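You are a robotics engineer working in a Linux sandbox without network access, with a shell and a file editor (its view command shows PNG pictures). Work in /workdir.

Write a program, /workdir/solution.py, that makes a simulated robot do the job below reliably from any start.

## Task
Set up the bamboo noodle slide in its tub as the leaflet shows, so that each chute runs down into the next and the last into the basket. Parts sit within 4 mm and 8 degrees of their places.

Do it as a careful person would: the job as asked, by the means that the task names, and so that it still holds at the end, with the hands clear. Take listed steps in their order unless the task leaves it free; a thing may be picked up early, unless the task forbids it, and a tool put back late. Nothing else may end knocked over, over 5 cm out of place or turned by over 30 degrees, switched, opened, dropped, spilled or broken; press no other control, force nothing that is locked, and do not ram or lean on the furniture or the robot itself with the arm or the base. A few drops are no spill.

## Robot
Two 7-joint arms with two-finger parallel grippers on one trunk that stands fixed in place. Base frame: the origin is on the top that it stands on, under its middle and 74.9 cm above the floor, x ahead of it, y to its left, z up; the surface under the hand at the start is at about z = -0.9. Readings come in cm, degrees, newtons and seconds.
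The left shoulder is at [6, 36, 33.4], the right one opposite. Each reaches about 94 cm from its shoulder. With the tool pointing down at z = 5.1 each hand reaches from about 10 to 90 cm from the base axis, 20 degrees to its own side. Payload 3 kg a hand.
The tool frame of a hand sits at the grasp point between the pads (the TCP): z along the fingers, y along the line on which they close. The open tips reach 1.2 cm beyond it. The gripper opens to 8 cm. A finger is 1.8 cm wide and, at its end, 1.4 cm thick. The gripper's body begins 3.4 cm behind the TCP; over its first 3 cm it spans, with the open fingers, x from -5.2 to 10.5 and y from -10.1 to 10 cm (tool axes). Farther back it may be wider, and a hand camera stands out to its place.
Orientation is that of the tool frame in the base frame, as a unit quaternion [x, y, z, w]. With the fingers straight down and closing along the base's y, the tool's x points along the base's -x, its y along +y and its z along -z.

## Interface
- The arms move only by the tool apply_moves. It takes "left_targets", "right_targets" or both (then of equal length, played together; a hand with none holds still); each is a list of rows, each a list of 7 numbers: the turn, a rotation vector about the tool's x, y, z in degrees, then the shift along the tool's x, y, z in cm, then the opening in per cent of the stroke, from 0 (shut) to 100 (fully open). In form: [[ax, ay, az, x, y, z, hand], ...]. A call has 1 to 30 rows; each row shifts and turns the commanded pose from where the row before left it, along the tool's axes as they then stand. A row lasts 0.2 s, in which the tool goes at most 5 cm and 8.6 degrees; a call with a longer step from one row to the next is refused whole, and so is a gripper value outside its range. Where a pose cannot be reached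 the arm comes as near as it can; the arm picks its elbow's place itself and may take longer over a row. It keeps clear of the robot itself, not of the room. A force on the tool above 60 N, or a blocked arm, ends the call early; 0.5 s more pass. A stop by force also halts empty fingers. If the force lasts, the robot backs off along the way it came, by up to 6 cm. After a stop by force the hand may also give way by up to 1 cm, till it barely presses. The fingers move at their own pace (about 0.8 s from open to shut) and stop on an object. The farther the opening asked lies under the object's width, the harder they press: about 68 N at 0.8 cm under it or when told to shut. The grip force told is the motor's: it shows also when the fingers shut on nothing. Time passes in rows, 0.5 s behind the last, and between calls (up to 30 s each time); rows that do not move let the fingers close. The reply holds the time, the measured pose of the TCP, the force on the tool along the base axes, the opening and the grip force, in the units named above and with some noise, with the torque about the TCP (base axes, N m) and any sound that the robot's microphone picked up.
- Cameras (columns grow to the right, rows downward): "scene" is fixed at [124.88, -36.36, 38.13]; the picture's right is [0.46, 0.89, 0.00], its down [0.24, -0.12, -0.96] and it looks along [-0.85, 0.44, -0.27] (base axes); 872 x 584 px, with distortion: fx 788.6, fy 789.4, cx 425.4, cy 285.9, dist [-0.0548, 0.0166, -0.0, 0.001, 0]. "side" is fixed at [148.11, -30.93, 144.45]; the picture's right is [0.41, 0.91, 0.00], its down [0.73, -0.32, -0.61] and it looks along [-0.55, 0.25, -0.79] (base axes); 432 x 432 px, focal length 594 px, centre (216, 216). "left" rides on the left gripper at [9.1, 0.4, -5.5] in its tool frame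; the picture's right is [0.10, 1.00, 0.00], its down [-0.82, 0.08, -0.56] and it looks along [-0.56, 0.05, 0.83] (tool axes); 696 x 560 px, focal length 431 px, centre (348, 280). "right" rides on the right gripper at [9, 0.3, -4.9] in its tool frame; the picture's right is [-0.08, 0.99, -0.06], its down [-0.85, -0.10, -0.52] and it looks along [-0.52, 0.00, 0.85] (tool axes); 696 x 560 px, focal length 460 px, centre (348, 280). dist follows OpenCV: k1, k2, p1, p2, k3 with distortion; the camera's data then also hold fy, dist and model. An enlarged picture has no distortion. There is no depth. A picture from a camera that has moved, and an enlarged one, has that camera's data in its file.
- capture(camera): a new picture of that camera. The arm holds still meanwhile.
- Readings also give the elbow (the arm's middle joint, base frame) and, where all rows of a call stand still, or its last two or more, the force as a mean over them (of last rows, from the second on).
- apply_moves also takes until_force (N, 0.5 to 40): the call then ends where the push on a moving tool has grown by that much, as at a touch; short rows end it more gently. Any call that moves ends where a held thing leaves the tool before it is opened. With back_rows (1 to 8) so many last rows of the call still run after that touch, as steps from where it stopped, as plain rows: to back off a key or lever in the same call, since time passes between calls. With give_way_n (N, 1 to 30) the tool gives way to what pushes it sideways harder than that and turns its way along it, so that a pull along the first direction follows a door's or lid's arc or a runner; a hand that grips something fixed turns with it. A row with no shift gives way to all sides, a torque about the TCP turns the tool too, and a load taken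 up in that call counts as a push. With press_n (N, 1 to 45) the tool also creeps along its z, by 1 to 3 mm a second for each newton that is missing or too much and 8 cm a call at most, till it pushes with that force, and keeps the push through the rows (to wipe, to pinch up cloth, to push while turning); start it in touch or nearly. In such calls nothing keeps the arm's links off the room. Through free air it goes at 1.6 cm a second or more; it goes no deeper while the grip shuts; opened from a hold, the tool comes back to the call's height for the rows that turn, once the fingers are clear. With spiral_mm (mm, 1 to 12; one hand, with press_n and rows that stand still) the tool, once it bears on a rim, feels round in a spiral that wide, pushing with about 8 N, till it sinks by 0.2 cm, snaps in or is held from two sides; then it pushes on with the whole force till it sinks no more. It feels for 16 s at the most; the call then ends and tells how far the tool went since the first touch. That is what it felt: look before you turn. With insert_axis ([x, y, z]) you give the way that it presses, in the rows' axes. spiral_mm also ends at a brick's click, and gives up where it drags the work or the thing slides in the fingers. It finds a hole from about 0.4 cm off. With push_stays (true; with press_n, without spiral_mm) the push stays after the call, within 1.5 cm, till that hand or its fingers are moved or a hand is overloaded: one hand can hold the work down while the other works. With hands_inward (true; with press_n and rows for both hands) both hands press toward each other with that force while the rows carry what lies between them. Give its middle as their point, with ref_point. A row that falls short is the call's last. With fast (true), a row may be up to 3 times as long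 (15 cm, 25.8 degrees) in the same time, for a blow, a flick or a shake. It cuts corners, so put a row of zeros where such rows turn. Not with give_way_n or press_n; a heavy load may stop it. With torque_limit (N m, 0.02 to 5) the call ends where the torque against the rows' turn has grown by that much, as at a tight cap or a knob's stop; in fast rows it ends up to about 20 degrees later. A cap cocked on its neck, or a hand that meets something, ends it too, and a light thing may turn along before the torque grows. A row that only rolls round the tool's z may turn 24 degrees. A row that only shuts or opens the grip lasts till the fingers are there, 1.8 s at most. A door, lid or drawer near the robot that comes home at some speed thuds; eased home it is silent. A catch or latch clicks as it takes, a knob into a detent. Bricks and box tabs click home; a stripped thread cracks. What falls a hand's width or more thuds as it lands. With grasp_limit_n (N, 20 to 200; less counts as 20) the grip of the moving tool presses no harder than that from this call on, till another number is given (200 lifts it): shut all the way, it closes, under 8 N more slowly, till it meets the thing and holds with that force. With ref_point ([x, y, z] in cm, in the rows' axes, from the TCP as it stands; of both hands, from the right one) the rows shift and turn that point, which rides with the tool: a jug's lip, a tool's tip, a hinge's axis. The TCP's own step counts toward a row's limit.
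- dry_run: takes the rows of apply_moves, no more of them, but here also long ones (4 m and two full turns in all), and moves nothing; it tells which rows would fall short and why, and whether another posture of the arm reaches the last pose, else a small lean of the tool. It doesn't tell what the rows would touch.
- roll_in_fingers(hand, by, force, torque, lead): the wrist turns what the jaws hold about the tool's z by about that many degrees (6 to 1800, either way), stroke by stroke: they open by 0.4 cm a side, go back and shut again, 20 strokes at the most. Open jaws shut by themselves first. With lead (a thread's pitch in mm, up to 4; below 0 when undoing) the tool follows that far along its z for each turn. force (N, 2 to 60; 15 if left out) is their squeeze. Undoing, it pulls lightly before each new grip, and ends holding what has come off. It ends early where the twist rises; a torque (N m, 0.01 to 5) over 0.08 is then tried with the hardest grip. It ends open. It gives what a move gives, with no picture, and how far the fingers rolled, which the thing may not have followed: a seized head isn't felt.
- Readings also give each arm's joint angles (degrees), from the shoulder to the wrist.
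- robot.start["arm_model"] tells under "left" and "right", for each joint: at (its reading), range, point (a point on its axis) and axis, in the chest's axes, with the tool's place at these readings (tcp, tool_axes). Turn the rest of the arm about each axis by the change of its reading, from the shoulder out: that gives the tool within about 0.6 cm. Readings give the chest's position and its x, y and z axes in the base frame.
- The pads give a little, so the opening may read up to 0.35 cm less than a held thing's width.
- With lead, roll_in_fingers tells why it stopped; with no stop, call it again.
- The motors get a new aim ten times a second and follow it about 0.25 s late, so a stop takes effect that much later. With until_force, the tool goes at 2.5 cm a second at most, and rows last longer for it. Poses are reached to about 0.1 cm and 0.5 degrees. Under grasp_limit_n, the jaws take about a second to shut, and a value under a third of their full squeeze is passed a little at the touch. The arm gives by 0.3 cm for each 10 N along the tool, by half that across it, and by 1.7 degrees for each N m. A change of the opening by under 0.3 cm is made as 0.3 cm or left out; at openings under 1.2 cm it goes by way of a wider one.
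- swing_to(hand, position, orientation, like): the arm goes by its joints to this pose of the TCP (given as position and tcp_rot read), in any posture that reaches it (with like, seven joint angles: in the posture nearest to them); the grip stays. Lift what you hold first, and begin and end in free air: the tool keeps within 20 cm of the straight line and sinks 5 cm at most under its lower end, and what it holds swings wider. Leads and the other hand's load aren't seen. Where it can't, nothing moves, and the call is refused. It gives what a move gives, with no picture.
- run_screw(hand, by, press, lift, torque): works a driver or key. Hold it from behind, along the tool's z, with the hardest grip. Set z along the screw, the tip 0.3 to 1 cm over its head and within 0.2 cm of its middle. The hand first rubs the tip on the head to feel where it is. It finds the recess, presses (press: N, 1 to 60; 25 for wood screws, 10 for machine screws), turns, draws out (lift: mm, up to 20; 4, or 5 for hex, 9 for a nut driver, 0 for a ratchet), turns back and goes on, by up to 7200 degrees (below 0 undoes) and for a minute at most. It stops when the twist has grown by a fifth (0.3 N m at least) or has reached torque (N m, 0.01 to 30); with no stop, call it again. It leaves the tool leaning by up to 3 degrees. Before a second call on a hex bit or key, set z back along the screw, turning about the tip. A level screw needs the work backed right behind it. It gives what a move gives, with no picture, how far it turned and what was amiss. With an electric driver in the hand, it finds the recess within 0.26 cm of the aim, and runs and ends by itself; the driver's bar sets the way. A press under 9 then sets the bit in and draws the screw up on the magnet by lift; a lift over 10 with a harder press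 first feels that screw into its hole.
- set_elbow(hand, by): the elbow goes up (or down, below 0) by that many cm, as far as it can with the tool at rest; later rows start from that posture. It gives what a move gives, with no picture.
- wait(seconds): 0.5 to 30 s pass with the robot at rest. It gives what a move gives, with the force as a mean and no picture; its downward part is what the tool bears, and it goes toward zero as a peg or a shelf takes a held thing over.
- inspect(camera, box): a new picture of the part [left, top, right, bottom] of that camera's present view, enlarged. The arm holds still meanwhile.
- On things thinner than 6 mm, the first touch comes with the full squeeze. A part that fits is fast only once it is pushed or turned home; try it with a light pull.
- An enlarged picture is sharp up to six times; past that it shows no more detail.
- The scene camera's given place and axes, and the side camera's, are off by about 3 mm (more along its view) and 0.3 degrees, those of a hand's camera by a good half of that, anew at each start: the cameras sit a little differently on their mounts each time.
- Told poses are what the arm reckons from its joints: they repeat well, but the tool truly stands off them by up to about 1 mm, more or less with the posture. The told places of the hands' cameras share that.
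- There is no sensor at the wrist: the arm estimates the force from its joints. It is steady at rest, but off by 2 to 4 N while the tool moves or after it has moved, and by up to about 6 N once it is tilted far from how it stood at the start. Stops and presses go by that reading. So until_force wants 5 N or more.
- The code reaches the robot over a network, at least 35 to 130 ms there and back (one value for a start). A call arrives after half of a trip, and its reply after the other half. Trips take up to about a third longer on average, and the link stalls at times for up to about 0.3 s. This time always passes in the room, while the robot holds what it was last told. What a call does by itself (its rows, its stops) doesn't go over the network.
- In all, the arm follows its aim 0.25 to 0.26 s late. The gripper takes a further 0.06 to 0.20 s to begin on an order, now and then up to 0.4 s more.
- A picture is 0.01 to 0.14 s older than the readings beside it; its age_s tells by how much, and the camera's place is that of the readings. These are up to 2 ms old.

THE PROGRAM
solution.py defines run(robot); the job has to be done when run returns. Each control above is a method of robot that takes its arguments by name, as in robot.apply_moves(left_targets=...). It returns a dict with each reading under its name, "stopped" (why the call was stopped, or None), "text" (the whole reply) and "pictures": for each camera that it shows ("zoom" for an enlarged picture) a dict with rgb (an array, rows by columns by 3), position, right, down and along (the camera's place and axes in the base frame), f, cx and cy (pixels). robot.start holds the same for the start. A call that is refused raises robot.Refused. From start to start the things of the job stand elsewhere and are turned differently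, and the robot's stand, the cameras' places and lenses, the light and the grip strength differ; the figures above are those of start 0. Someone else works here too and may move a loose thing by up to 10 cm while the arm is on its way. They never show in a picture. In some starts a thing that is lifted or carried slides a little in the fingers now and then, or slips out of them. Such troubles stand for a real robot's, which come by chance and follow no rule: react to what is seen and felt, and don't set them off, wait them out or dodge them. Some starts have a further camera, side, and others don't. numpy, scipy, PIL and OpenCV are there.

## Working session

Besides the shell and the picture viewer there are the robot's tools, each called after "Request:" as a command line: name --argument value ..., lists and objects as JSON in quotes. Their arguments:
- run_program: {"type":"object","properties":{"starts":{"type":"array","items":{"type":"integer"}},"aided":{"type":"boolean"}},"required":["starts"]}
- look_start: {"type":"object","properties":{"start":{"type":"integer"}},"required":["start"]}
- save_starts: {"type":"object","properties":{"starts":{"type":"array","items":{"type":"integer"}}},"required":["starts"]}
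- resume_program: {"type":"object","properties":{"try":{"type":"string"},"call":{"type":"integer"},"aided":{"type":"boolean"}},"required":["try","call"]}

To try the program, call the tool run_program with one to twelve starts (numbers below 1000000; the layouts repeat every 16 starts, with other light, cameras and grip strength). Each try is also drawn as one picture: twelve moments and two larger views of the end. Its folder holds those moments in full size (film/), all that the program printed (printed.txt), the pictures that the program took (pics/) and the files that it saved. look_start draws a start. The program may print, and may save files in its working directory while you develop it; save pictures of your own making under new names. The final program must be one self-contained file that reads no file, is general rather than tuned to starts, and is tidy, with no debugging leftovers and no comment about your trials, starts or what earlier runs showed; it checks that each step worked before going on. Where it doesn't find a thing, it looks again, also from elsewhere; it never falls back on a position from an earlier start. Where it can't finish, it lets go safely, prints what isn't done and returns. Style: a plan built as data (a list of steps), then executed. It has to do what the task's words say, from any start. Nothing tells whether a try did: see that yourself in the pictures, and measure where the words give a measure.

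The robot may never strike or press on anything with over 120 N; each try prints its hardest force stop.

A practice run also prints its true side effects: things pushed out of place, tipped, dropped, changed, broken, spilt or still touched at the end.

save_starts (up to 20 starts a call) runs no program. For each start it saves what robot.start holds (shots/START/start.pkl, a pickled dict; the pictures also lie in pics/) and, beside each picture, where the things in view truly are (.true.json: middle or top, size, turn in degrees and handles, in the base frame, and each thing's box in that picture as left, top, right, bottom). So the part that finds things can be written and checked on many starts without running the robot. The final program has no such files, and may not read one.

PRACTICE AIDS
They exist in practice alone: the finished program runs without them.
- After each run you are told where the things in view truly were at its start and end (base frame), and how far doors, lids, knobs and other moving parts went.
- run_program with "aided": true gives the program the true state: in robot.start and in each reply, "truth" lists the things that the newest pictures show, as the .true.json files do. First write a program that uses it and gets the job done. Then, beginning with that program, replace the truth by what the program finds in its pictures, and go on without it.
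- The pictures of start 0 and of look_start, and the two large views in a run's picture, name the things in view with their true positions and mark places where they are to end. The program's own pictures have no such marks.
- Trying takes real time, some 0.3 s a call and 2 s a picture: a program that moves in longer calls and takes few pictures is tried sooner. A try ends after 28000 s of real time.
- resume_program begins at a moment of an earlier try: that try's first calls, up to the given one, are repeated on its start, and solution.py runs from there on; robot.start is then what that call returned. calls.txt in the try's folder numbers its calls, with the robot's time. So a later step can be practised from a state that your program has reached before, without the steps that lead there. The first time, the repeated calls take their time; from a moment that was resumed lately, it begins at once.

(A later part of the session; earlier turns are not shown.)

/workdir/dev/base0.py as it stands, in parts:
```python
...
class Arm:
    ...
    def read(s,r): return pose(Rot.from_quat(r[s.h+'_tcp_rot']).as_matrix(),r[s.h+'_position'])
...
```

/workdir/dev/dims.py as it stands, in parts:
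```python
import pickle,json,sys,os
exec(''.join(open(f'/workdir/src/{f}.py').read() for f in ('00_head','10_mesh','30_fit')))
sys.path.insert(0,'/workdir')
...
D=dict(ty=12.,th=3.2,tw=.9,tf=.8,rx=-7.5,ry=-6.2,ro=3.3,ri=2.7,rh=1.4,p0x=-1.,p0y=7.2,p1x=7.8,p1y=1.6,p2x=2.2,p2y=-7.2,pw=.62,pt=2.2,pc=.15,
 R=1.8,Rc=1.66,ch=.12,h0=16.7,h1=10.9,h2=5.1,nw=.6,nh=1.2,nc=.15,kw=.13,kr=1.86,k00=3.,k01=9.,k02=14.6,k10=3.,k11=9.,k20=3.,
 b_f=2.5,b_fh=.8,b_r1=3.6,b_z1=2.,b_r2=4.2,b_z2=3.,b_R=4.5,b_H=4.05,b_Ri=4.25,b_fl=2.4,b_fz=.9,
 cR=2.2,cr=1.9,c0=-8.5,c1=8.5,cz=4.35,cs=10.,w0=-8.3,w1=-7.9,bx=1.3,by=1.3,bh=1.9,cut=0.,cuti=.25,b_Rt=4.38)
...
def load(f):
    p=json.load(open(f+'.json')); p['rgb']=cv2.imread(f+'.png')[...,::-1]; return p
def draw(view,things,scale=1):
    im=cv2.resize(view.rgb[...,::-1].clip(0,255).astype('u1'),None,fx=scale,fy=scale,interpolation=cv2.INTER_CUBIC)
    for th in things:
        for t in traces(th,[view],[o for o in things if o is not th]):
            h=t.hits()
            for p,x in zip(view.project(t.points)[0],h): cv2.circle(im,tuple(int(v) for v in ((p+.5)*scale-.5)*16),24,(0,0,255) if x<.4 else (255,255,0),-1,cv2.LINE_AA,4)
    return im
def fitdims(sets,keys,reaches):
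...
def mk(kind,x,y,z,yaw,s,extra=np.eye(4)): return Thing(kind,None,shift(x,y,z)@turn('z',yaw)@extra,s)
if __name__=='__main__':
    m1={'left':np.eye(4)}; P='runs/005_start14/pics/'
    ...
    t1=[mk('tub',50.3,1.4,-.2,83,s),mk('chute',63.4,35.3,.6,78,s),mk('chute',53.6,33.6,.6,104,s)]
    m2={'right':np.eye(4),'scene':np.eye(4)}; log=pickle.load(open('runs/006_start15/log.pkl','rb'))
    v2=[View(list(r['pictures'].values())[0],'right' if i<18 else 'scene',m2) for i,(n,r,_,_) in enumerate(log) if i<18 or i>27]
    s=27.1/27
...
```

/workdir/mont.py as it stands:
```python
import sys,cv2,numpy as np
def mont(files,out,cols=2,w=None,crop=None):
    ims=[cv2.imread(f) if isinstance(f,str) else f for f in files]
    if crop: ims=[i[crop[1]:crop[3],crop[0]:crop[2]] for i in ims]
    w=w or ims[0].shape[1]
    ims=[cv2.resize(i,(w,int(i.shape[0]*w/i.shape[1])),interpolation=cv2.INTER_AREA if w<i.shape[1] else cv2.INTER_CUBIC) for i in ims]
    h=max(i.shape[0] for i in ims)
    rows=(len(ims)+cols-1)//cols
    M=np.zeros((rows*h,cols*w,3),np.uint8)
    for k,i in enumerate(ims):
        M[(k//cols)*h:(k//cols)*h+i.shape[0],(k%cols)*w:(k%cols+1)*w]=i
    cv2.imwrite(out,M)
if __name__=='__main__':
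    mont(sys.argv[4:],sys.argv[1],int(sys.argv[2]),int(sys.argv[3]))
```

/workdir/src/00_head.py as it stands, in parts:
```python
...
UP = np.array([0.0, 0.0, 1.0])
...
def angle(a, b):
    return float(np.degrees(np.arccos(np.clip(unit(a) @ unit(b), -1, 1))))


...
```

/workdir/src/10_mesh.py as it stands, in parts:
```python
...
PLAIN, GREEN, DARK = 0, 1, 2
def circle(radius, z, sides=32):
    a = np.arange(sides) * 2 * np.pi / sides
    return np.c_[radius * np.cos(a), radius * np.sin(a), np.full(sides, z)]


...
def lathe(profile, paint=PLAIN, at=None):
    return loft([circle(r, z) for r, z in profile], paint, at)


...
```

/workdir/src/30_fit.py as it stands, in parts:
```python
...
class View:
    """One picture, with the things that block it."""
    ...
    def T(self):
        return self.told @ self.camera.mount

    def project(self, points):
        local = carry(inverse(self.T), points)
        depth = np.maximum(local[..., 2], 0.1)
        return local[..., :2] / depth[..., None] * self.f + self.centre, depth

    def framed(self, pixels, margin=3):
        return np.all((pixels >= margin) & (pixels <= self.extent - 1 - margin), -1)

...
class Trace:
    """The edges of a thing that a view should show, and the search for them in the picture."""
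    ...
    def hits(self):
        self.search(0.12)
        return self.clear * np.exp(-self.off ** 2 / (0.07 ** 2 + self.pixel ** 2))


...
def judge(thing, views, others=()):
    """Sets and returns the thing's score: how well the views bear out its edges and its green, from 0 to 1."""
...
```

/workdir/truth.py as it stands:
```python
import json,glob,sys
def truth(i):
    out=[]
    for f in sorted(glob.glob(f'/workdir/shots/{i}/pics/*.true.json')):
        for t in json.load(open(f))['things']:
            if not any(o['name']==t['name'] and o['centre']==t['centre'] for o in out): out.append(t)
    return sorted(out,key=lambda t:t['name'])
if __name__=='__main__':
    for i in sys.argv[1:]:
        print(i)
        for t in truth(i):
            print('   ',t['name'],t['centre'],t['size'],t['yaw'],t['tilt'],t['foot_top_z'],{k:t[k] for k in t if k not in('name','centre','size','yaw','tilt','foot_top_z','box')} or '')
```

```bash
cd /workdir && head -c 13000 runs/009_start3/printed.txt | cut -c1-200
```

```text
      [1 survey t=90 cpu=21] tub 0.85 [47.65 17.12  0.57] yaw 99.2 tilt 0.0
         leaflet 0.81 [18.26  6.17 12.4 ] yaw 13.9 tilt 0.0
         tall 0.77 [47.11 -3.76  8.58] yaw -27.4 tilt 0.1
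         chute 0.71 [38.52 45.33  2.62] yaw -66.6 tilt 0.3
         medium 0.71 [39.2  -1.34  5.7 ] yaw 5.4 tilt 0.1
         short 0.70 [ 57.73 -20.53   2.84] yaw 33.7 tilt 0.2
         chute 0.67 [30.51 39.66  2.64] yaw -74.9 tilt 0.9
         basket 0.67 [ 46.53 -17.04   1.65] yaw -2.7 tilt 0.2
         chute 0.64 [46.52 51.13  2.66] yaw 119.8 tilt 0.4
Next: basket into the ring.
   reach right basket [ 46.5 -17.    1.7] cost 3.8 grip 21 [ 1.6 -3.7  3.2] lean 20 open 2.2
      [2 close t=117 cpu=22] basket 0.70 [ 46.58 -17.02   1.75] yaw 2.0 tilt 0.2 | tub 0.85 [47.65 17.12  0.57] yaw 99.2 tilt 0.0
      unmoved [('tub', 0.81), ('leaflet', 0.71), ('tall', 0.88), ('chute', 0.59), ('medium', 0.86), ('short', 0.8), ('chute', 0.59), ('basket', 0.69), ('chute', 0.55)]
      settle [0.24 0.1  0.09]
      settle [0.13 0.06 0.12]
      settle [-0.02  0.02  0.02]
   gripped 0.37 0.4 score 0.68 miss [-0.04  0.02 -0.02]
   carry strain 2.7 rows 56 top 16
      [3 close t=141 cpu=23] basket 0.67 [54.72 11.04  4.73] yaw -150.4 tilt 3.5 | tub 0.84 [47.62 17.05  0.55] yaw 99.3 tilt 0.0
      in hand moved [ 0.84  0.05 -0.23] [-3.7 -1.7  7.8]
   at [0.2  0.3  2.55] deg 8.5
   carry strain 2.1 rows 9 top 9
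      [4 close t=144 cpu=24] basket 0.66 [54.46 10.86  4.28] yaw -162.5 tilt 0.9 | tub 0.81 [47.61 17.08  0.55] yaw 99.3 tilt 0.0
      in hand moved [ 0.06 -0.06 -0.09] [ 0.6 -0.5  0.1]
   at [-0.2   0.17  2.09] deg 0.9
      settle [ 0.11 -0.09  0.09]
      settle [0.07 0.04 0.08]
      settle [ 0.02 -0.05 -0.01]
   touched True [-0.07  0.13  0.4 ] [-0.4, 0.4, 0.8]
      [5 close t=151 cpu=24] basket 0.71 [54.56 10.78  2.57] yaw -166.6 tilt 0.9 | tub 0.80 [47.61 17.04  0.56] yaw 99.2 tilt 0.0
      in hand moved [0.25 0.   0.03] [-0.2 -1.6  3.9]
   at [-0.09  0.06  0.39] deg 4.0
      settle [-0.01  0.06  0.03]
      settle [-0.01  0.06  0.04]
      settle [-0.07 -0.05 -0.05]
   touched True [0.01 0.07 0.24] [-1.4, -0.3, 1.4]
      [6 close t=160 cpu=25] basket 0.73 [54.61 10.69  2.37] yaw -162.5 tilt 0.0 | tub 0.82 [47.6  17.01  0.54] yaw 99.1 tilt 0.0
      in hand moved [-0.08  0.01  0.06] [ 0.  -0.  -0.2]
   at [-0.02 -0.01  0.19] deg 0.2
      [7 close t=164 cpu=25] basket 0.73 [54.54 10.48  2.13] yaw -161.3 tilt 0.3 | tub 0.81 [47.57 17.02  0.56] yaw 99.0 tilt 0.0
   left at [-0.1  -0.23 -0.06] deg 1.4
Next: tall post onto its peg.
   reach left tall [47.1 -3.8  8.6] cost 3.4 grip 0 [-0.  -0.  15.1] lean 0 open 5.9
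      [8 close t=185 cpu=26] tall 0.99 [47.09 -3.73  8.58] yaw -28.4 tilt 0.0 | tub 0.81 [47.57 17.02  0.56] yaw 99.0 tilt 0.0
      unmoved [('tub', 0.73), ('leaflet', 0.63), ('tall', 0.94), ('chute', 0.56), ('medium', 0.79), ('short', 0.79), ('chute', 0.55), ('chute', 0.51), ('basket', 0.57)]
      settle [ 0.03  0.09 -0.04]
      settle [-0.02  0.   -0.05]
   gripped 3.5 3.52 score 1.04 miss [-0.03  0.03  0.02]
   carry strain 1.8 rows 13 top 21
      [9 close t=199 cpu=27] tall 1.09 [40.49 14.42 11.09] yaw 9.8 tilt 0.3 | tub 0.80 [47.62 17.09  0.55] yaw 99.0 tilt 0.0
      in hand moved [0.02 0.04 0.03] [ 0.   0.1 -0.6]
   at [-0.03 -0.03  2.15] deg 0.9
      settle [-0.02  0.07  0.01]
      settle [-0.04  0.02  0.01]
   touched False [0.02 0.03 0.01] [0.0, 1.2, 3.0]
      [10 close t=205 cpu=28] tall 1.07 [40.58 14.5   8.95] yaw 9.9 tilt 0.1 | tub 0.81 [47.62 17.11  0.56] yaw 99.0 tilt 0.0
      in hand moved [-0.02  0.01 -0.  ] [-0.1 -0.1 -0.6]
   at [0.04 0.08 0.01] deg 0.9
      [11 close t=210 cpu=28] tall 1.05 [40.62 14.48  8.91] yaw 9.3 tilt 0.0 | tub 0.82 [47.64 17.09  0.51] yaw 99.0 tilt 0.0
   left at [ 0.06  0.07 -0.04] deg 0.3
Next: medium post onto its peg.
   reach left medium [39.2 -1.3  5.7] cost 3.5 grip 0 [-0.   0.   9.4] lean 0 open 5.9
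      [12 close t=224 cpu=29] medium 0.97 [39.23 -1.28  5.66] yaw 6.9 tilt 0.1 | tub 0.82 [47.64 17.09  0.51] yaw 99.0 tilt 0.0
      unmoved [('tub', 0.72), ('leaflet', 0.71), ('chute', 0.62), ('medium', 0.9), ('short', 0.77), ('chute', 0.59), ('chute', 0.53), ('basket', 0.61), ('tall', 0.93)]
      settle [ 0.06 -0.09 -0.24]
      settle [-0.02 -0.01 -0.07]
      settle [-0.02 -0.01 -0.08]
   gripped 3.52 3.52 score 1.00 miss [-0.07  0.02 -0.05]
   carry strain 2.1 rows 31 top 18
      [13 close t=244 cpu=30] medium 1.03 [44.46 24.14  8.27] yaw -82.7 tilt 0.2 | tub 0.81 [47.63 17.05  0.57] yaw 99.0 tilt 0.0
      in hand moved [ 0.08  0.01 -0.07] [ 0.1 -0.   1.6]
   at [0.01 0.12 2.21] deg 1.7
      settle [ 0.   -0.12  0.01]
      settle [-0.03  0.02  0.02]
   touched True [ 0.02 -0.01  0.05] [-0.9, 0.0, -0.7]
      [14 close t=250 cpu=31] medium 1.02 [44.5  24.01  6.13] yaw -82.3 tilt 0.1 | tub 0.82 [47.66 17.06  0.57] yaw 99.0 tilt 0.0
      in hand moved [-0.    0.01 -0.02] [-0.1  0.   1.1]
   at [ 0.05 -0.01  0.07] deg 1.3
      [15 close t=254 cpu=32] medium 0.97 [44.52 23.98  6.13] yaw -80.7 tilt 0.0 | tub 0.81 [47.66 17.03  0.57] yaw 99.0 tilt 0.0
   left at [ 0.05 -0.03  0.07] deg 0.3
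Next: short post onto its peg.
   reach right short [ 57.7 -20.5   2.8] cost 4.1 grip 0 [-0.   0.   3.7] lean 0 open 5.9
      [16 close t=272 cpu=33] short 1.00 [ 57.78 -20.49   2.89] yaw 35.7 tilt 0.2 | tub 0.81 [47.66 17.03  0.57] yaw 99.0 tilt 0.0
      unmoved [('tub', 0.69), ('leaflet', 0.7), ('chute', 0.64), ('short', 0.93), ('chute', 0.65), ('chute', 0.62), ('basket', 0.6), ('tall', 0.89), ('medium', 0.86)]
      settle [0.2  0.28 0.02]
      settle [0.02 0.14 0.03]
      settle [0.05 0.1  0.04]
   gripped 3.52 3.52 score 1.05 miss [ 0.   -0.04 -0.06]
   carry strain 3.1 rows 35 top 13
Looking again: stopped in row 14 (right hand): the held thing left the tool; the commanded pose is now the measured one.
      [17 survey t=380 cpu=56] tub 0.83 [47.66 17.04  0.61] yaw 99.0 tilt 0.0
         leaflet 0.76 [18.28  6.17 12.44] yaw 13.9 tilt 0.0
         tall 0.76 [40.63 14.43  9.01] yaw 9.1 tilt 0.1
         chute 0.73 [38.52 45.34  2.66] yaw -66.6 tilt 0.1
         medium 0.71 [44.5  23.98  6.15] yaw 8.8 tilt 0.0
         short 0.71 [56.27 -8.99  2.89] yaw -13.4 tilt 0.3
         basket 0.72 [54.62 10.51  2.17] yaw -162.4 tilt 0.7
         chute 0.68 [30.52 39.66  2.66] yaw -74.9 tilt 0.9
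         chute 0.65 [46.52 51.13  2.68] yaw 119.7 tilt 0.3
Next: short post onto its peg.
   reach left short [56.3 -9.   2.9] cost 4.1 grip 234 [0.  0.  3.7] lean 0 open 5.9
      [18 close t=414 cpu=57] short 0.97 [56.22 -9.02  2.89] yaw -15.0 tilt 0.2 | tub 0.83 [47.66 17.04  0.61] yaw 99.0 tilt 0.0
      unmoved [('tub', 0.7), ('leaflet', 0.7), ('tall', 0.88), ('chute', 0.64), ('medium', 0.88), ('short', 0.94), ('basket', 0.62), ('chute', 0.59), ('chute', 0.61)]
      settle [ 0.28  0.1  -0.04]
      settle [0.12 0.   0.01]
      settle [0.03 0.04 0.02]
   gripped 3.5 3.52 score 1.06 miss [-0.03  0.03 -0.04]
   carry strain 2.8 rows 33 top 17
      [19 close t=434 cpu=58] short 1.05 [54.13 20.15  5.47] yaw 101.9 tilt 0.3 | tub 0.79 [47.68 17.02  0.59] yaw 99.0 tilt 0.0
      in hand moved [-0.03 -0.05 -0.  ] [ 0.3  0.1 -3.2]
   at [0.02 0.03 2.16] deg 3.0
      settle [-0.04 -0.01  0.04]
   touched False [ 0.04  0.   -0.  ] [-0.9, -0.5, 1.5]
      [20 close t=439 cpu=59] short 1.04 [54.15 20.15  3.29] yaw 101.4 tilt 0.1 | tub 0.79 [47.69 17.04  0.57] yaw 99.0 tilt 0.0
      in hand moved [0.01 0.01 0.03] [-0.1  0.1 -2.5]
   at [ 0.05  0.03 -0.03] deg 2.5
      [21 close t=443 cpu=60] short 0.95 [54.15 20.14  3.29] yaw 97.2 tilt 0.1 | tub 0.79 [47.69 17.04  0.58] yaw 99.0 tilt 0.0
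   left at [ 0.06  0.01 -0.03] deg 1.8
Next: chute onto the short post, running into the basket.
   reach left chute [46.5 51.1  2.7] cost 4.3 grip 30 [-1.  0.  4.] lean 8 open 6.3
      [22 close t=461 cpu=60] chute 0.76 [46.52 51.17  2.66] yaw 119.8 tilt 0.1 | tub 0.79 [47.69 17.04  0.58] yaw 99.0 tilt 0.0
      unmoved [('tub', 0.79), ('leaflet', 0.7), ('tall', 0.88), ('chute', 0.68), ('medium', 0.83), ('basket', 0.7), ('chute', 0.59), ('chute', 0.7), ('short', 0.75)]
      settle [ 0.05 -0.07 -0.13]
      settle [ 0.03 -0.07 -0.02]
      settle [ 0.09  0.03 -0.03]
   gripped 4.31 4.3 score 0.74 miss [ 0.02 -0.   -0.04]
   carry strain 2.3 rows 48 top 17
      [23 close t=485 cpu=62] chute 0.61 [54.24 20.3  10.06] yaw -80.2 tilt 0.1 | tub 0.78 [47.67 17.05  0.59] yaw 99.0 tilt 0.0
      in hand moved [-0.01  0.    0.02] [ 0.2 -0.1 -0.3]
   at [0.1  0.04 2.1 ] deg 0.8
      settle [-0.09 -0.05  0.11]
      settle [-0.08 -0.07  0.03]
      settle [ 0.05 -0.01  0.04]
   touched False [0.04 0.05 0.02] [-2.2, -1.2, 1.6]
      [24 close t=493 cpu=63] chute 0.63 [54.17 20.26  7.99] yaw -80.7 tilt 0.2 | tub 0.76 [47.67 17.03  0.59] yaw 99.0 tilt 0.0
      in hand moved [-0.04 -0.03 -0.02] [-0.   0.1 -0.1]
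   at [ 0.02 -0.    0.03] deg 0.4
      [25 close t=497 cpu=63] chute 0.67 [54.17 20.23  7.97] yaw -80.7 tilt 0.1 | tub 0.79 [47.68 17.02  0.57] yaw 99.0 tilt 0.0
   left at [ 0.03 -0.03  0.01] deg 0.4
Next: chute onto the medium post, running into the low chute.
   no route right 270 4.4
   no route right 300 4.7
   no route right 330 5.0
   no route right 271 5.2
   no route right 420 5.4
   no route right 301 5.5
   no route right 360 5.6
   reach left chute [38.5 45.3  2.7] cost 5.8 grip 36 [-1.  0.  4.] lean 23 open 6.3
      [26 close t=518 cpu=67] chute 0.89 [38.53 45.36  2.66] yaw -66.5 tilt 0.1 | tub 0.79 [47.68 17.02  0.57] yaw 99.0 tilt 0.0
      unmoved [('tub', 0.79), ('leaflet', 0.7), ('tall', 0.82), ('chute', 0.81), ('medium', 0.9), ('basket', 0.7), ('chute', 0.63), ('short', 0.74), ('chute', 0.48)]
      settle [ 0.13  0.09 -0.03]
      settle [ 0.08  0.   -0.01]
      settle [ 0.08  0.   -0.01]
   gripped 4.27 4.3 score 0.81 miss [ 0.02  0.04 -0.07]
   carry strain 1.8 rows 29 top 20
      [27 close t=537 cpu=68] chute 0.86 [44.45 23.99 15.65] yaw 9.3 tilt 0.1 | tub 0.76 [47.65 17.09  0.62] yaw 99.0 tilt 0.0
      in hand moved [0.04 0.05 0.03] [ 0.2  0.1 -0.1]
   at [0.03 0.04 2.03] deg 0.3
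      settle [-0.14 -0.01  0.16]
      settle [-0.04 -0.05  0.03]
      settle [-0.04 -0.05  0.04]
   touched True [-0.03 -0.02  0.09] [-0.3, 1.0, -0.8]
      [28 close t=545 cpu=68] chute 0.86 [44.4  23.91 13.67] yaw 9.4 tilt 0.1 | tub 0.77 [47.67 17.08  0.61] yaw 99.0 tilt 0.0
      in hand moved [-0.02 -0.02  0.04] [-0.  -0.  -0.1]
   at [-0.02 -0.03  0.05] deg 0.4
      [29 close t=549 cpu=69] chute 0.85 [44.4  23.92 13.66] yaw 9.4 tilt 0.1 | tub 0.80 [47.66 17.06  0.59] yaw 99.0 tilt 0.0
   left at [-0.01 -0.03  0.04] deg 0.4
Next: chute onto the tall post, running into the middle chute.
   reach left chute [30.5 39.7  2.7] cost 10.4 grip 18 [-2.   0.   4.1] lean 38 open 6.3
      [30 close t=567 cpu=72] chute 0.86 [30.5  39.69  2.64] yaw -75.1 tilt 0.1 | tub 0.80 [47.66 17.06  0.59] yaw 99.0 tilt 0.0
      unmoved [('tub', 0.8), ('leaflet', 0.7), ('tall', 0.82), ('medium', 0.86), ('basket', 0.7), ('chute', 0.73), ('short', 0.77), ('chute', 0.48), ('chute', 0.64)]
      settle [ 0.04 -0.14 -0.08]
      settle [ 0.05 -0.02  0.02]
   gripped 4.31 4.3 score 0.86 miss [-0.04  0.    0.03]
Looking again: there is no free way for the chute.
   carry strain 2.0 rows 10 top 10
      [31 survey t=676 cpu=100] tub 0.68 [47.36 16.62  0.58] yaw 99.0 tilt 0.0
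         leaflet 0.65 [18.23  6.16 12.36] yaw 13.9 tilt 0.0
         chute 0.72 [44.4  23.92 13.68] yaw 9.3 tilt 0.1
         tall 0.65 [40.62 14.44  8.99] yaw 8.4 tilt 0.1
         chute 0.60 [44.34 44.81  2.64] yaw -60.3 tilt 0.1
         basket 0.57 [54.63 10.51  2.11] yaw -161.4 tilt 0.6
         chute 0.55 [54.14 20.24  8.01] yaw -80.8 tilt 0.4
         medium 0.59 [44.51 23.97  6.02] yaw 2.4 tilt 0.6
Looking again: the tub and the leaflet are not to be seen.
      [32 survey t=931 cpu=161] tub 0.75 [47.67 17.04  0.64] yaw 98.9 tilt 0.0
         leaflet 0.65 [18.26  6.18 12.43] yaw 13.9 tilt 0.0
         chute 0.72 [44.41 23.9  13.72] yaw 9.3 tilt 0.1
         tall 0.67 [40.63 14.43  9.04] yaw 9.3 tilt 0.0
         medium 0.68 [44.52 23.94  6.21] yaw 10.5 tilt 0.1
         chute 0.61 [44.37 44.81  2.7 ] yaw -60.3 tilt 0.1
         basket 0.58 [54.63 10.48  2.15] yaw -161.0 tilt 0.4
         chute 0.51 [54.15 20.22  8.04] yaw -80.8 tilt 0.4
Next: short post onto its peg.
Looking again: its part is not to be seen.
      [33 survey t=1115 cpu=215] tub 0.58 [47.25 17.4   0.63] yaw 98.9 tilt 0.0
         leaflet 0.68 [18.28  6.18 12.48] yaw 13.8 tilt 0.0
         chute 0.65 [44.43 23.91 13.77] yaw 9.2 tilt 0.1
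         tall 0.66 [40.63 14.44  9.08] yaw 8.4 tilt 0.0
         chute 0.62 [44.38 44.82  2.77] yaw -60.3 tilt 0.1
         basket 0.56 [54.64 10.5   2.22] yaw -159.1 tilt 0.4
         chute 0.54 [54.17 20.24  8.1 ] yaw -80.9 tilt 0.3
Next: tall post onto its peg.
   reach right tall [40.6 14.4  9.1] cost 3.4 grip 72 [-0.  -0.  15.1] lean 0 open 5.9
      [34 tubmoved t=1154 cpu=216] tal
```

```bash
cd /workdir && ls runs/009_start3 | head -5; ls -la --time-style=full-iso runs/009_start3/ | awk '{print $7,$9}' | sed -n '4,8p;33,38p'; python3 mont.py tmp/m.png 1 1396 runs/009_start3/d005_close.jpg runs/009_start3/d007_close.jpg; grep -n "" runs/009_start3/calls.txt | sed -n '225,275p' | cut -c1-150
```

```text
calls.txt
d001_survey.jpg
d002_close.jpg
d003_close.jpg
d004_close.jpg
00:00:00.000000000 calls.txt
14:33:10.855838357 d001_survey.jpg
14:33:27.467255439 d002_close.jpg
14:33:56.599840287 d003_close.jpg
14:34:03.007092079 d004_close.jpg
14:40:40.896003091 d029_close.jpg
14:40:54.831296518 d030_close.jpg
14:42:43.275862501 d031_survey.jpg
14:46:28.071871982 d032_survey.jpg
14:49:29.931879653 d033_survey.jpg
14:49:53.554387593 d034_tubmoved.jpg
225:225 418.5 s apply_moves
226:226 421.9 s apply_moves
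227:227 422.0 s capture
228:228 422.2 s inspect
229:229 423.9 s apply_moves
230:230 425.6 s apply_moves
231:231 425.8 s dry_run
232:232 432.4 s apply_moves
233:233 433.9 s apply_moves
234:234 434.0 s capture
235:235 434.1 s inspect
236:236 435.9 s apply_moves
237:237 438.6 s apply_moves
238:238 438.7 s capture
239:239 438.8 s inspect
240:240 440.5 s apply_moves
241:241 442.6 s apply_moves
242:242 442.7 s capture
243:243 442.8 s inspect
244:244 443.6 s dry_run
245:245 450.0 s apply_moves
246:246 451.3 s swing_to
247:247 451.8 s dry_run
248:248 458.6 s apply_moves
249:249 461.4 s apply_moves
250:250 461.5 s capture
251:251 461.7 s inspect
252:252 462.2 s inspect
253:253 463.4 s apply_moves
254:254 464.4 s apply_moves
255:255 465.5 s apply_moves
256:256 466.5 s apply_moves
257:257 470.1 s apply_moves
258:258 470.2 s capture
259:259 470.4 s inspect
260:260 472.2 s apply_moves
261:261 473.8 s apply_moves
262:262 474.2 s dry_run
263:263 480.8 s apply_moves
264:264 485.2 s apply_moves
265:265 485.3 s capture
266:266 485.5 s inspect
267:267 487.3 s apply_moves
268:268 488.4 s apply_moves
269:269 489.4 s apply_moves
270:270 490.4 s apply_moves
271:271 493.0 s apply_moves
272:272 493.1 s capture
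273:273 493.3 s inspect
274:274 495.1 s apply_moves
275:275 497.1 s apply_moves
```

View /workdir/tmp/m.png

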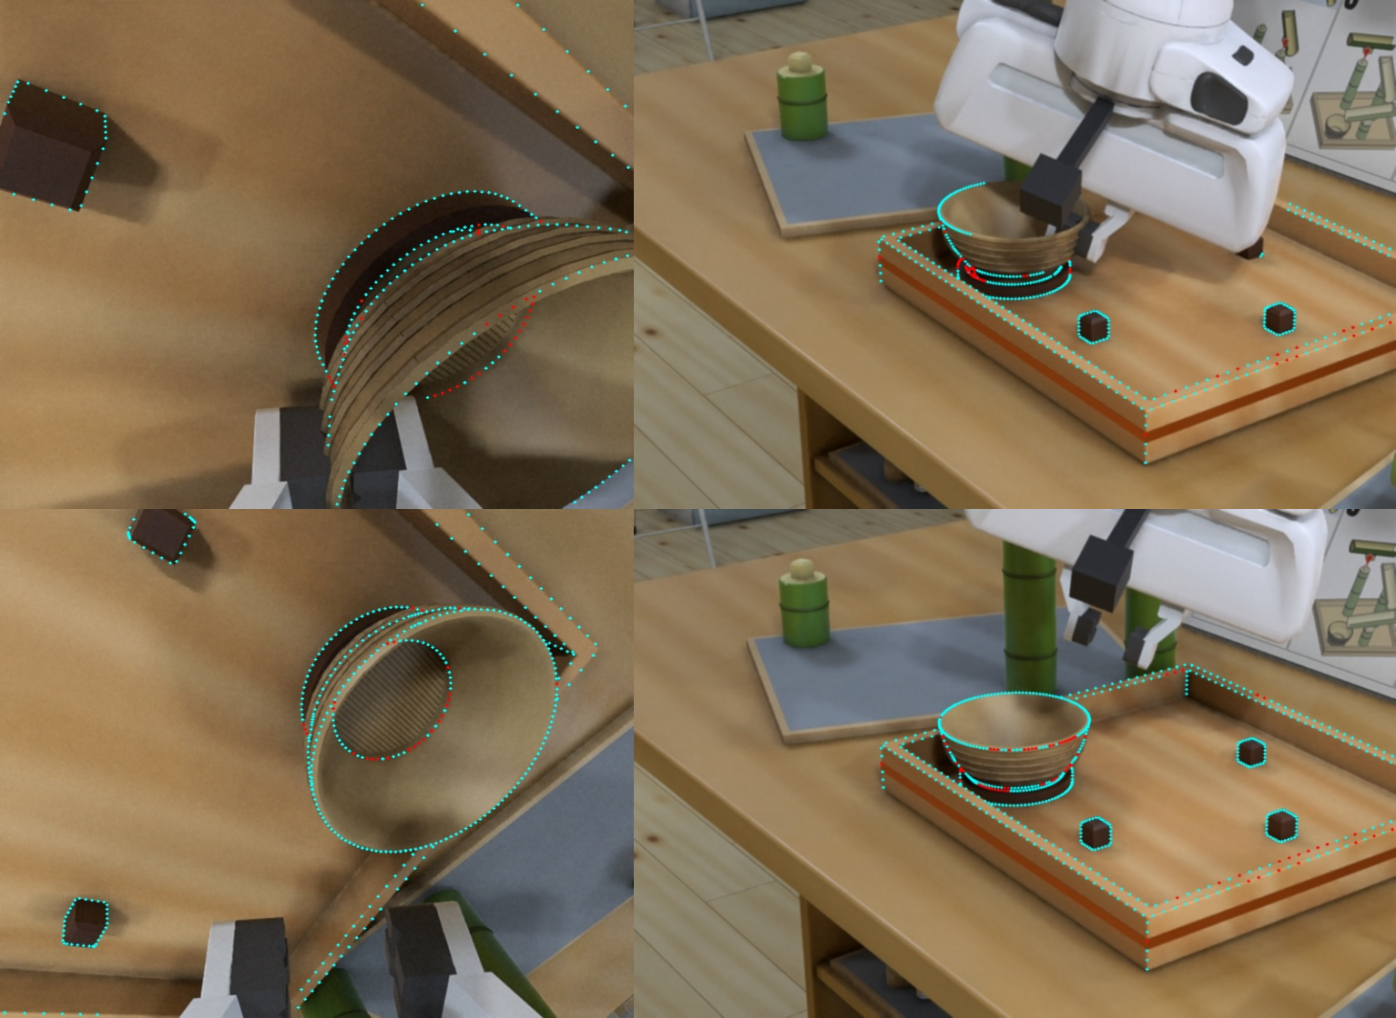

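```bash
cd /workdir && ls runs/009_start3/pics | grep png | sed -n '14,50p' | tr '\n' ' '; python3 truth.py 3 | cut -c1-150; cat > dev/basket.py <<'EOF'
src=open('/workdir/dev/dims.py').read().split("if __name__")[0].replace('/workdir/src/','/workdir/tmp/src_ctx1/')
exec(src)
import glob
D.update(json.load(open('/workdir/dev/dims_fit.json')))
old=faces
D.update(f_r=2.53,f_z=.7,o1=3.1,o2=3.8,o3=4.25,oR=4.6,oz=3.95,iR=4.3,iz=4.05,fl=2.5,fz=.75)
def faces(kind,D):
    if kind!='basket': return old(kind,D)
    g=type('G',(),D)
    return lathe([(0,0),(g.f_r,0),(g.f_r,g.f_z),(g.o1,1.0),(g.o2,2),(g.o3,3),(g.oR,g.oz),(g.iR,g.iz),(g.o3-.35,3),(g.o2-.4,2),(g.fl,g.fz),(0,g.fz)],[0]*10+[DARK])
F=sorted(glob.glob('runs/009_start3/pics/*.png'),key=lambda f:int(os.path.basename(f).split('_')[0]))
F=[f[:-4] for f in F if not os.path.basename(f).startswith('000')][13:]
print(F[:20])
def vs(idx,m): return [View(load(F[i]),'scene' if 'zoom' in F[i] else F[i].split('_')[-1],m) for i in idx]
s=26.4/27
m1={'right':np.eye(4),'scene':np.eye(4)}; m2={'right':np.eye(4),'scene':np.eye(4),'left':np.eye(4)}
v1=vs([0,1,3,4],m1); v2=vs([13,14,20,21,25],m2)
t1=[mk('basket',46.55,-17.05,-.2,0,s)]; t2=[mk('tub',47.65,17.1,-.97,99,s),mk('basket',54.65,10.5,.2,0,s)]
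m3={'right':np.eye(4),'scene':np.eye(4)}; log=pickle.load(open('runs/006_start15/log.pkl','rb'))
v3=[View(list(r['pictures'].values())[0],'right' if i<18 else 'scene',m3) for i,(n,r,_,_) in enumerate(log) if i<18 or i>27]
s=27.1/27
t3=[mk('tub',51,8.3,-.3,78,s),mk('basket',59.5,-19.6,.55,0,s),mk('medium',49.1,-21.3,.55,-84,s),mk('tall',48.1,-12.4,.55,-174,s)]
sets=[(t1,v1,m1),(t2,v2,m2),(t3,v3,m3)]
fitdims(sets,['fl'],[.9,.7,.5,.4,.3,.2])
keys='f_r o1 o2 o3 oR oz iR iz fl fz'.split()
fitdims(sets,keys,[.2,.2,.15,.15,.1,.1,.08,.08,.06,.06])
print({k:round(float(D[k]),3) for k in keys})
for th,v,m in sets:
    for t in th: print(t.kind,t.T[:3,3],round(t.tilt,2),round(t.size,4),round(judge(t,v,[o for o in th if o is not t]),2))
mont([draw(v1[0],t1),draw(v1[2],t1),draw(v2[0],t2),draw(v1[1],t1,2)[400:1000,500:1250]],'tmp/m.png',2,620)
EOF
python3 dev/basket.py
```

```text
048_right.png 052_right.png 056_right.png 061_zoom.png 066_right.png 067_zoom.png 068_zoom.png 074_right.png 075_zoom.png 082_right.png 083_zoom.png 087_right.png 088_zoom.png 093_right.png 094_zoom.png 1002_right.png 1005_right.png 1008_right.png 1011_right.png 1014_right.png 1017_zoom.png 1020_left.png 1024_left.png 1027_left.png 102_right.png 1030_left.png 1034_left.png 1039_right.png 103_zoom.png 1042_right.png 1045_right.png 1048_right.png 1052_right.png 1055_zoom.png 1060_left.png 1063_left.png 1066_left.png 3
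    bamboo chute [46.6, 51.2, 2.7] [16.9, 4.3, 5.7] 120.0 0 [-0.2, 5.5] 
    bamboo chute [38.5, 45.4, 2.7] [16.9, 4.3, 5.7] -67.0 0 [-0.2, 5.5] 
    bamboo chute [30.5, 39.7, 2.7] [16.9, 4.3, 5.7] -75.0 0 [-0.2, 5.5] 
    bamboo post board [50.1, -11.4, -0.6] [19.8, 26.5, 0.8] 81.0 0 [-0.9, -0.2] 
    catch basket [46.5, -17.1, 1.8] [8.8, 8.8, 4.0] -120.0 0 [-0.2, 3.8] 
    chute board [38.5, 45.4, -0.2] [21.1, 23.6, 1.5] 113.0 0 [-0.9, 0.5] 
    medium bamboo post [39.2, -1.3, 5.8] [3.5, 3.5, 11.9] 5.0 0 [-0.2, 11.7] 
    noodle slide leaflet [16.3, 5.7, 12.3] [42.0, 19.3, 26.5] 104.0 0 [-0.9, 25.6] 
    noodle tub [47.7, 17.2, 0.6] [26.5, 23.6, 3.1] 99.0 0 [-0.9, 2.2] 
    short bamboo post [57.7, -20.5, 2.9] [3.5, 3.5, 6.2] -145.0 0 [-0.2, 6.0] 
    tall bamboo post [47.1, -3.7, 8.6] [3.5, 3.5, 17.6] 63.0 0 [-0.2, 17.4] 
['runs/009_start3/pics/066_right', 'runs/009_start3/pics/067_zoom', 'runs/009_start3/pics/068_zoom', 'runs/009_start3/pics/074_right', 'runs/009_start3/pics/075_zoom', 'runs/009_start3/pics/082_right', 'runs/009_start3/pics/083_zoom', 'runs/009_start3/pics/087_right', 'runs/009_start3/pics/088_zoom', 'runs/009_start3/pics/093_right', 'runs/009_start3/pics/094_zoom', 'runs/009_start3/pics/102_right', 'runs/009_start3/pics/103_zoom', 'runs/009_start3/pics/107_right', 'runs/009_start3/pics/108_zoom', 'runs/009_start3/pics/116_left', 'runs/009_start3/pics/117_zoom', 'runs/009_start3/pics/118_zoom', 'runs/009_start3/pics/122_left', 'runs/009_start3/pics/123_zoom']
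{'f_r': 2.735, 'o1': 3.161, 'o2': 3.918, 'o3': 4.283, 'oR': 4.568, 'oz': 3.775, 'iR': 4.366, 'iz': 3.994, 'fl': 2.494, 'fz': 0.634}
basket [ 46.517 -17.367   0.127] 0.0 0.9842 0.59
tub [47.682 17.204 -0.918] 0.0 0.9782 0.7
basket [54.661 10.657  0.377] 0.0 0.9782 0.71
tub [50.977  8.344 -0.211] 0.01 1.0029 0.88
basket [ 59.499 -19.627   0.755] 0.0 1.0029 0.77
medium [ 49.132 -21.291   0.637] 0.0 1.0029 0.71
tall [ 48.078 -12.381   0.621] 0.0 1.0029 0.68
```

View /workdir/tmp/m.png

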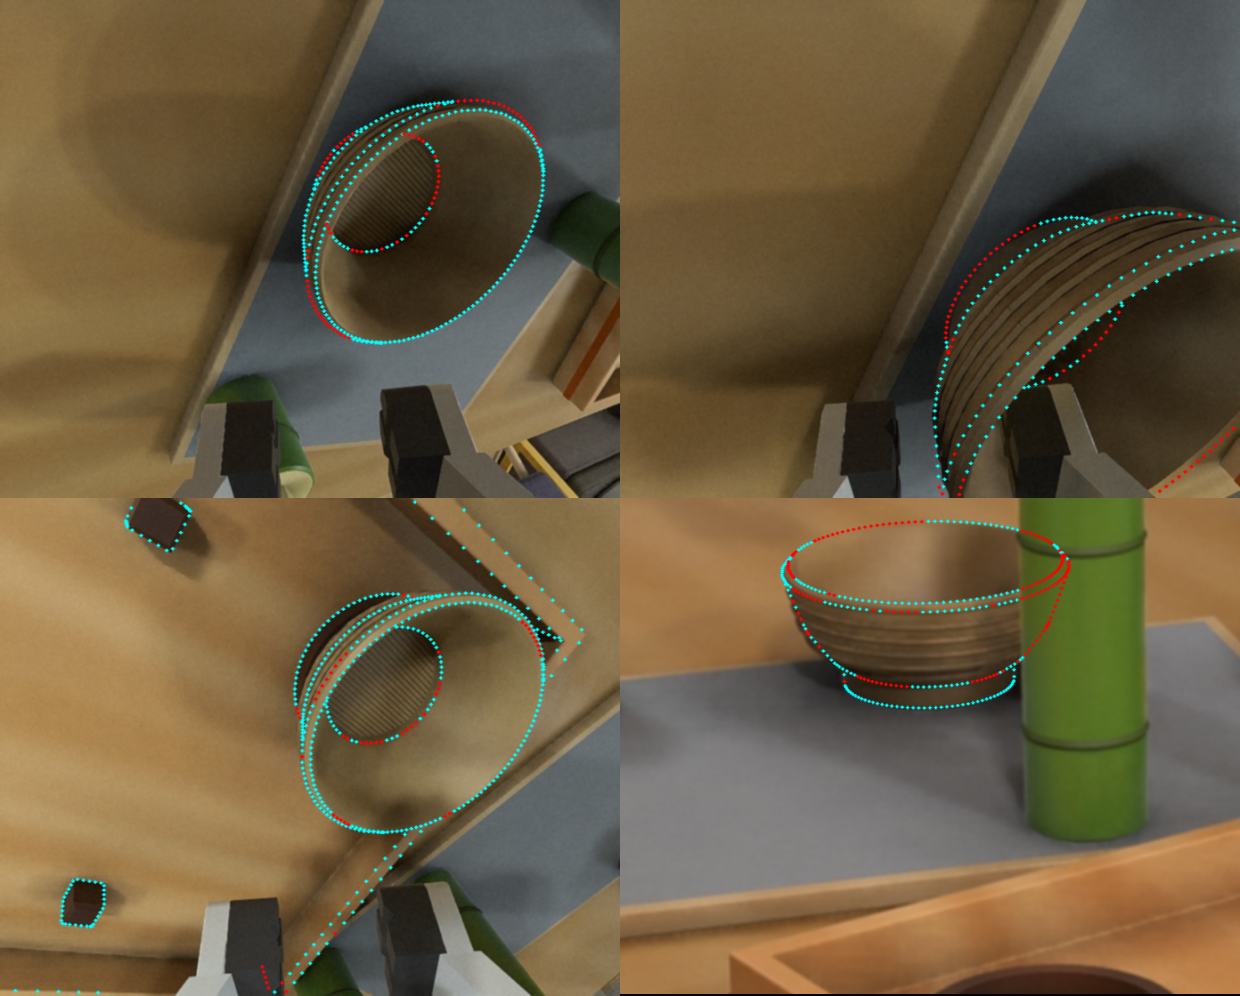

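```bash
cd /workdir && cat > dev/basket2.py <<'EOF'
exec(open('/workdir/dev/basket.py').read().split("sets=[")[0])
D.update(f_r=2.75,f_z=.7,o1=3.3,o2=4.0,o3=4.35,oR=4.55,oz=3.95,iR=4.3,iz=4.05,fl=2.5,fz=.7)
sets=[(t3,v3,m3)]
fitdims(sets,['fl'],[.3,.2,.15,.1,.1])
b=t3[1]; print(b.T[:3,3]); b.T[2,3]=t3[2].T[2,3]
ims=[]
V=sorted([v for v in v3 if v.framed(v.project(b.corners)[0]).all()],key=lambda v:-v.f/v.project(b.middle)[1])
print([(v.camera,round(v.f/v.project(b.middle)[1]),round(angle(v.T[:3,3]-b.middle,UP))) for v in V])
for v in V[:3]:
    c,d=v.project(b.middle); r=5.3*v.f/d; k=660/(2*r)
    M=np.array([[k,0,-(c[0]-r)*k],[0,k,-(c[1]-r*.72)*k]])
    im=cv2.warpAffine((v.rgb[...,::-1]*1.3).clip(0,255).astype('u1'),M,(660,480),flags=cv2.INTER_CUBIC); ims.append(im.copy())
    t=Trace(b,v); t.hits()
    for p in v.project(t.points)[0]: cv2.circle(im,tuple(int(u) for u in (M@np.r_[p,1])*16),20,(0,0,255),-1,cv2.LINE_AA,4)
    ims.append(im)
mont(ims[:4],'tmp/m.png',2,660)
EOF
python3 dev/basket2.py | tail -2
```

```text
[ 59.497 -19.624   0.574]
[('scene', 51, 60), ('right', 50, 37), ('right', 50, 4), ('right', 50, 37), ('right', 50, 37), ('right', 28, 44)]
```

View /workdir/tmp/m.png

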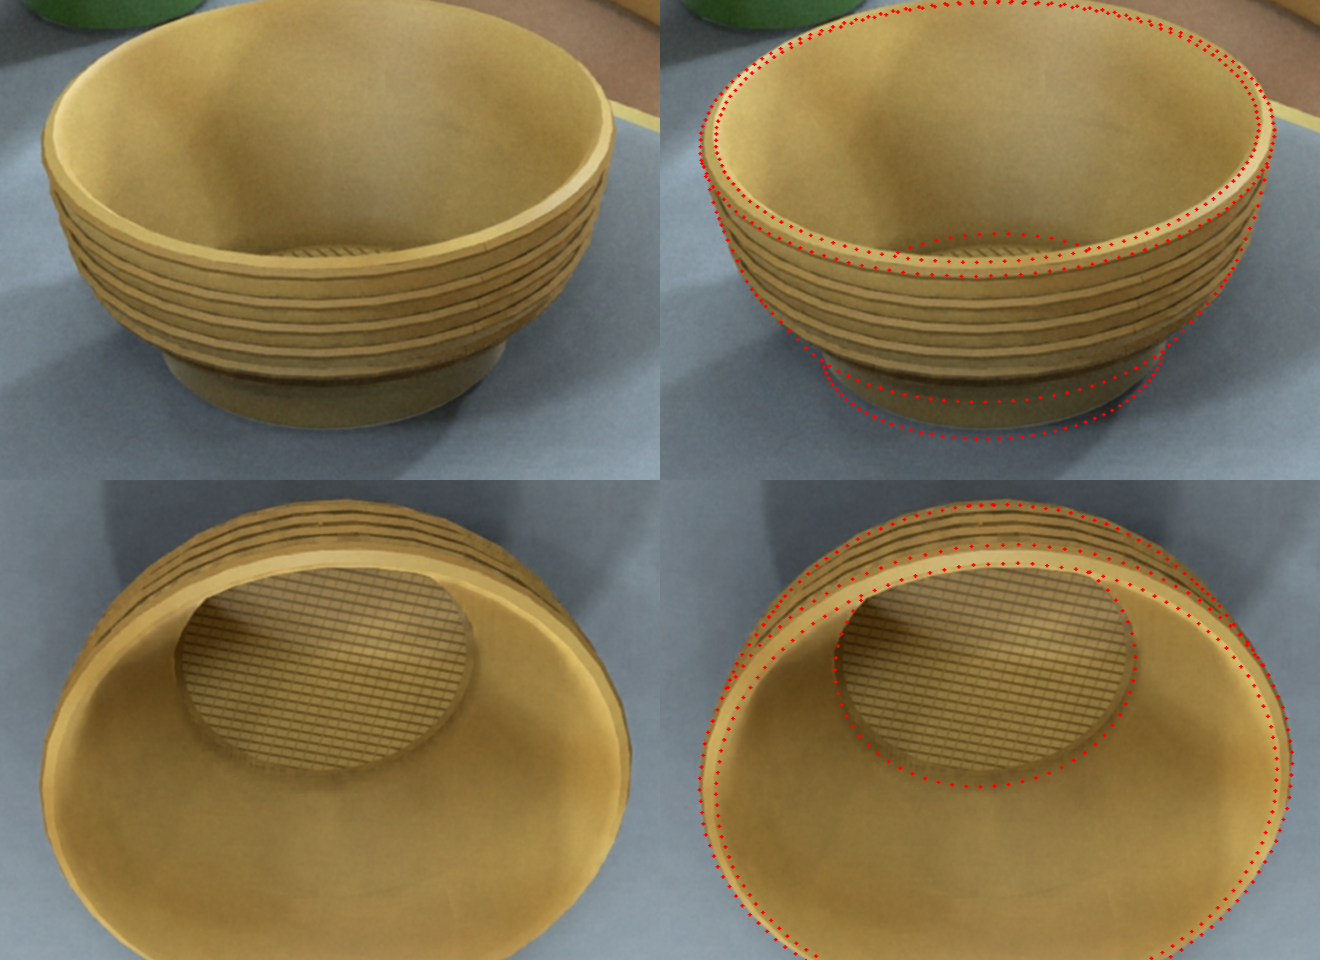

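```bash
cd /workdir && cat > dev/basket2.py <<'EOF'
exec(open('/workdir/dev/basket.py').read().split("sets=[")[0])
D.update(f_r=2.65,f_z=2.82,o1=3.55,o2=4.08,o3=4.4,oR=4.5,oz=4.1,iR=4.28,fl=2.4,fz=.7)
def faces(kind,D):
    if kind!='basket': return old(kind,D)
    g=type('G',(),D)
    return lathe([(0,0),(g.f_r,0),(g.f_z,.85),(g.o1,1.45),(g.o2,2.15),(g.o3,3),(g.oR,g.oz),(g.iR,g.oz),(g.o3-.35,3),(g.o2-.4,2.15),(g.fl,g.fz),(0,g.fz)],[0]*10+[DARK])
sets=[(t3,v3,m3)]
fitdims(sets,['fl'],[.3,.2,.15,.1,.1])
keys='f_z o1 o2 o3 oR iR fl fz f_r'.split()
fitdims(sets,keys,[.08,.08,.06,.06,.05,.05,.04])
print({k:round(float(D[k]),3) for k in keys})
b=t3[1]; print(b.T[:3,3],t3[2].T[2,3],t3[0].T[2,3]+.8,judge(b,v3))
ims=[]
V=sorted([v for v in v3 if v.framed(v.project(b.corners)[0]).all()],key=lambda v:-v.f/v.project(b.middle)[1])
for v in V[:3]:
    c,d=v.project(b.middle); r=5.3*v.f/d; k=500/(2*r)
    M=np.array([[k,0,-(c[0]-r)*k],[0,k,-(c[1]-r*.9)*k]])
    im=cv2.warpAffine((v.rgb[...,::-1]*1.3).clip(0,255).astype('u1'),M,(500,470),flags=cv2.INTER_CUBIC)
    t=Trace(b,v); t.hits()
    for p in v.project(t.points)[0]: cv2.circle(im,tuple(int(u) for u in (M@np.r_[p,1])*16),14,(0,0,255),-1,cv2.LINE_AA,4)
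    ims.append(im)
mont(ims,'tmp/m.png',3,500)
EOF
python3 dev/basket2.py | tail -2
```

```text
{'f_z': 2.514, 'o1': 3.593, 'o2': 4.121, 'o3': 4.381, 'oR': 4.52, 'iR': 4.329, 'fl': 2.484, 'fz': 0.752, 'f_r': 2.51}
[ 59.494 -19.616   0.528] 0.6260024500855942 0.576742869637934 0.6246026056026168
```

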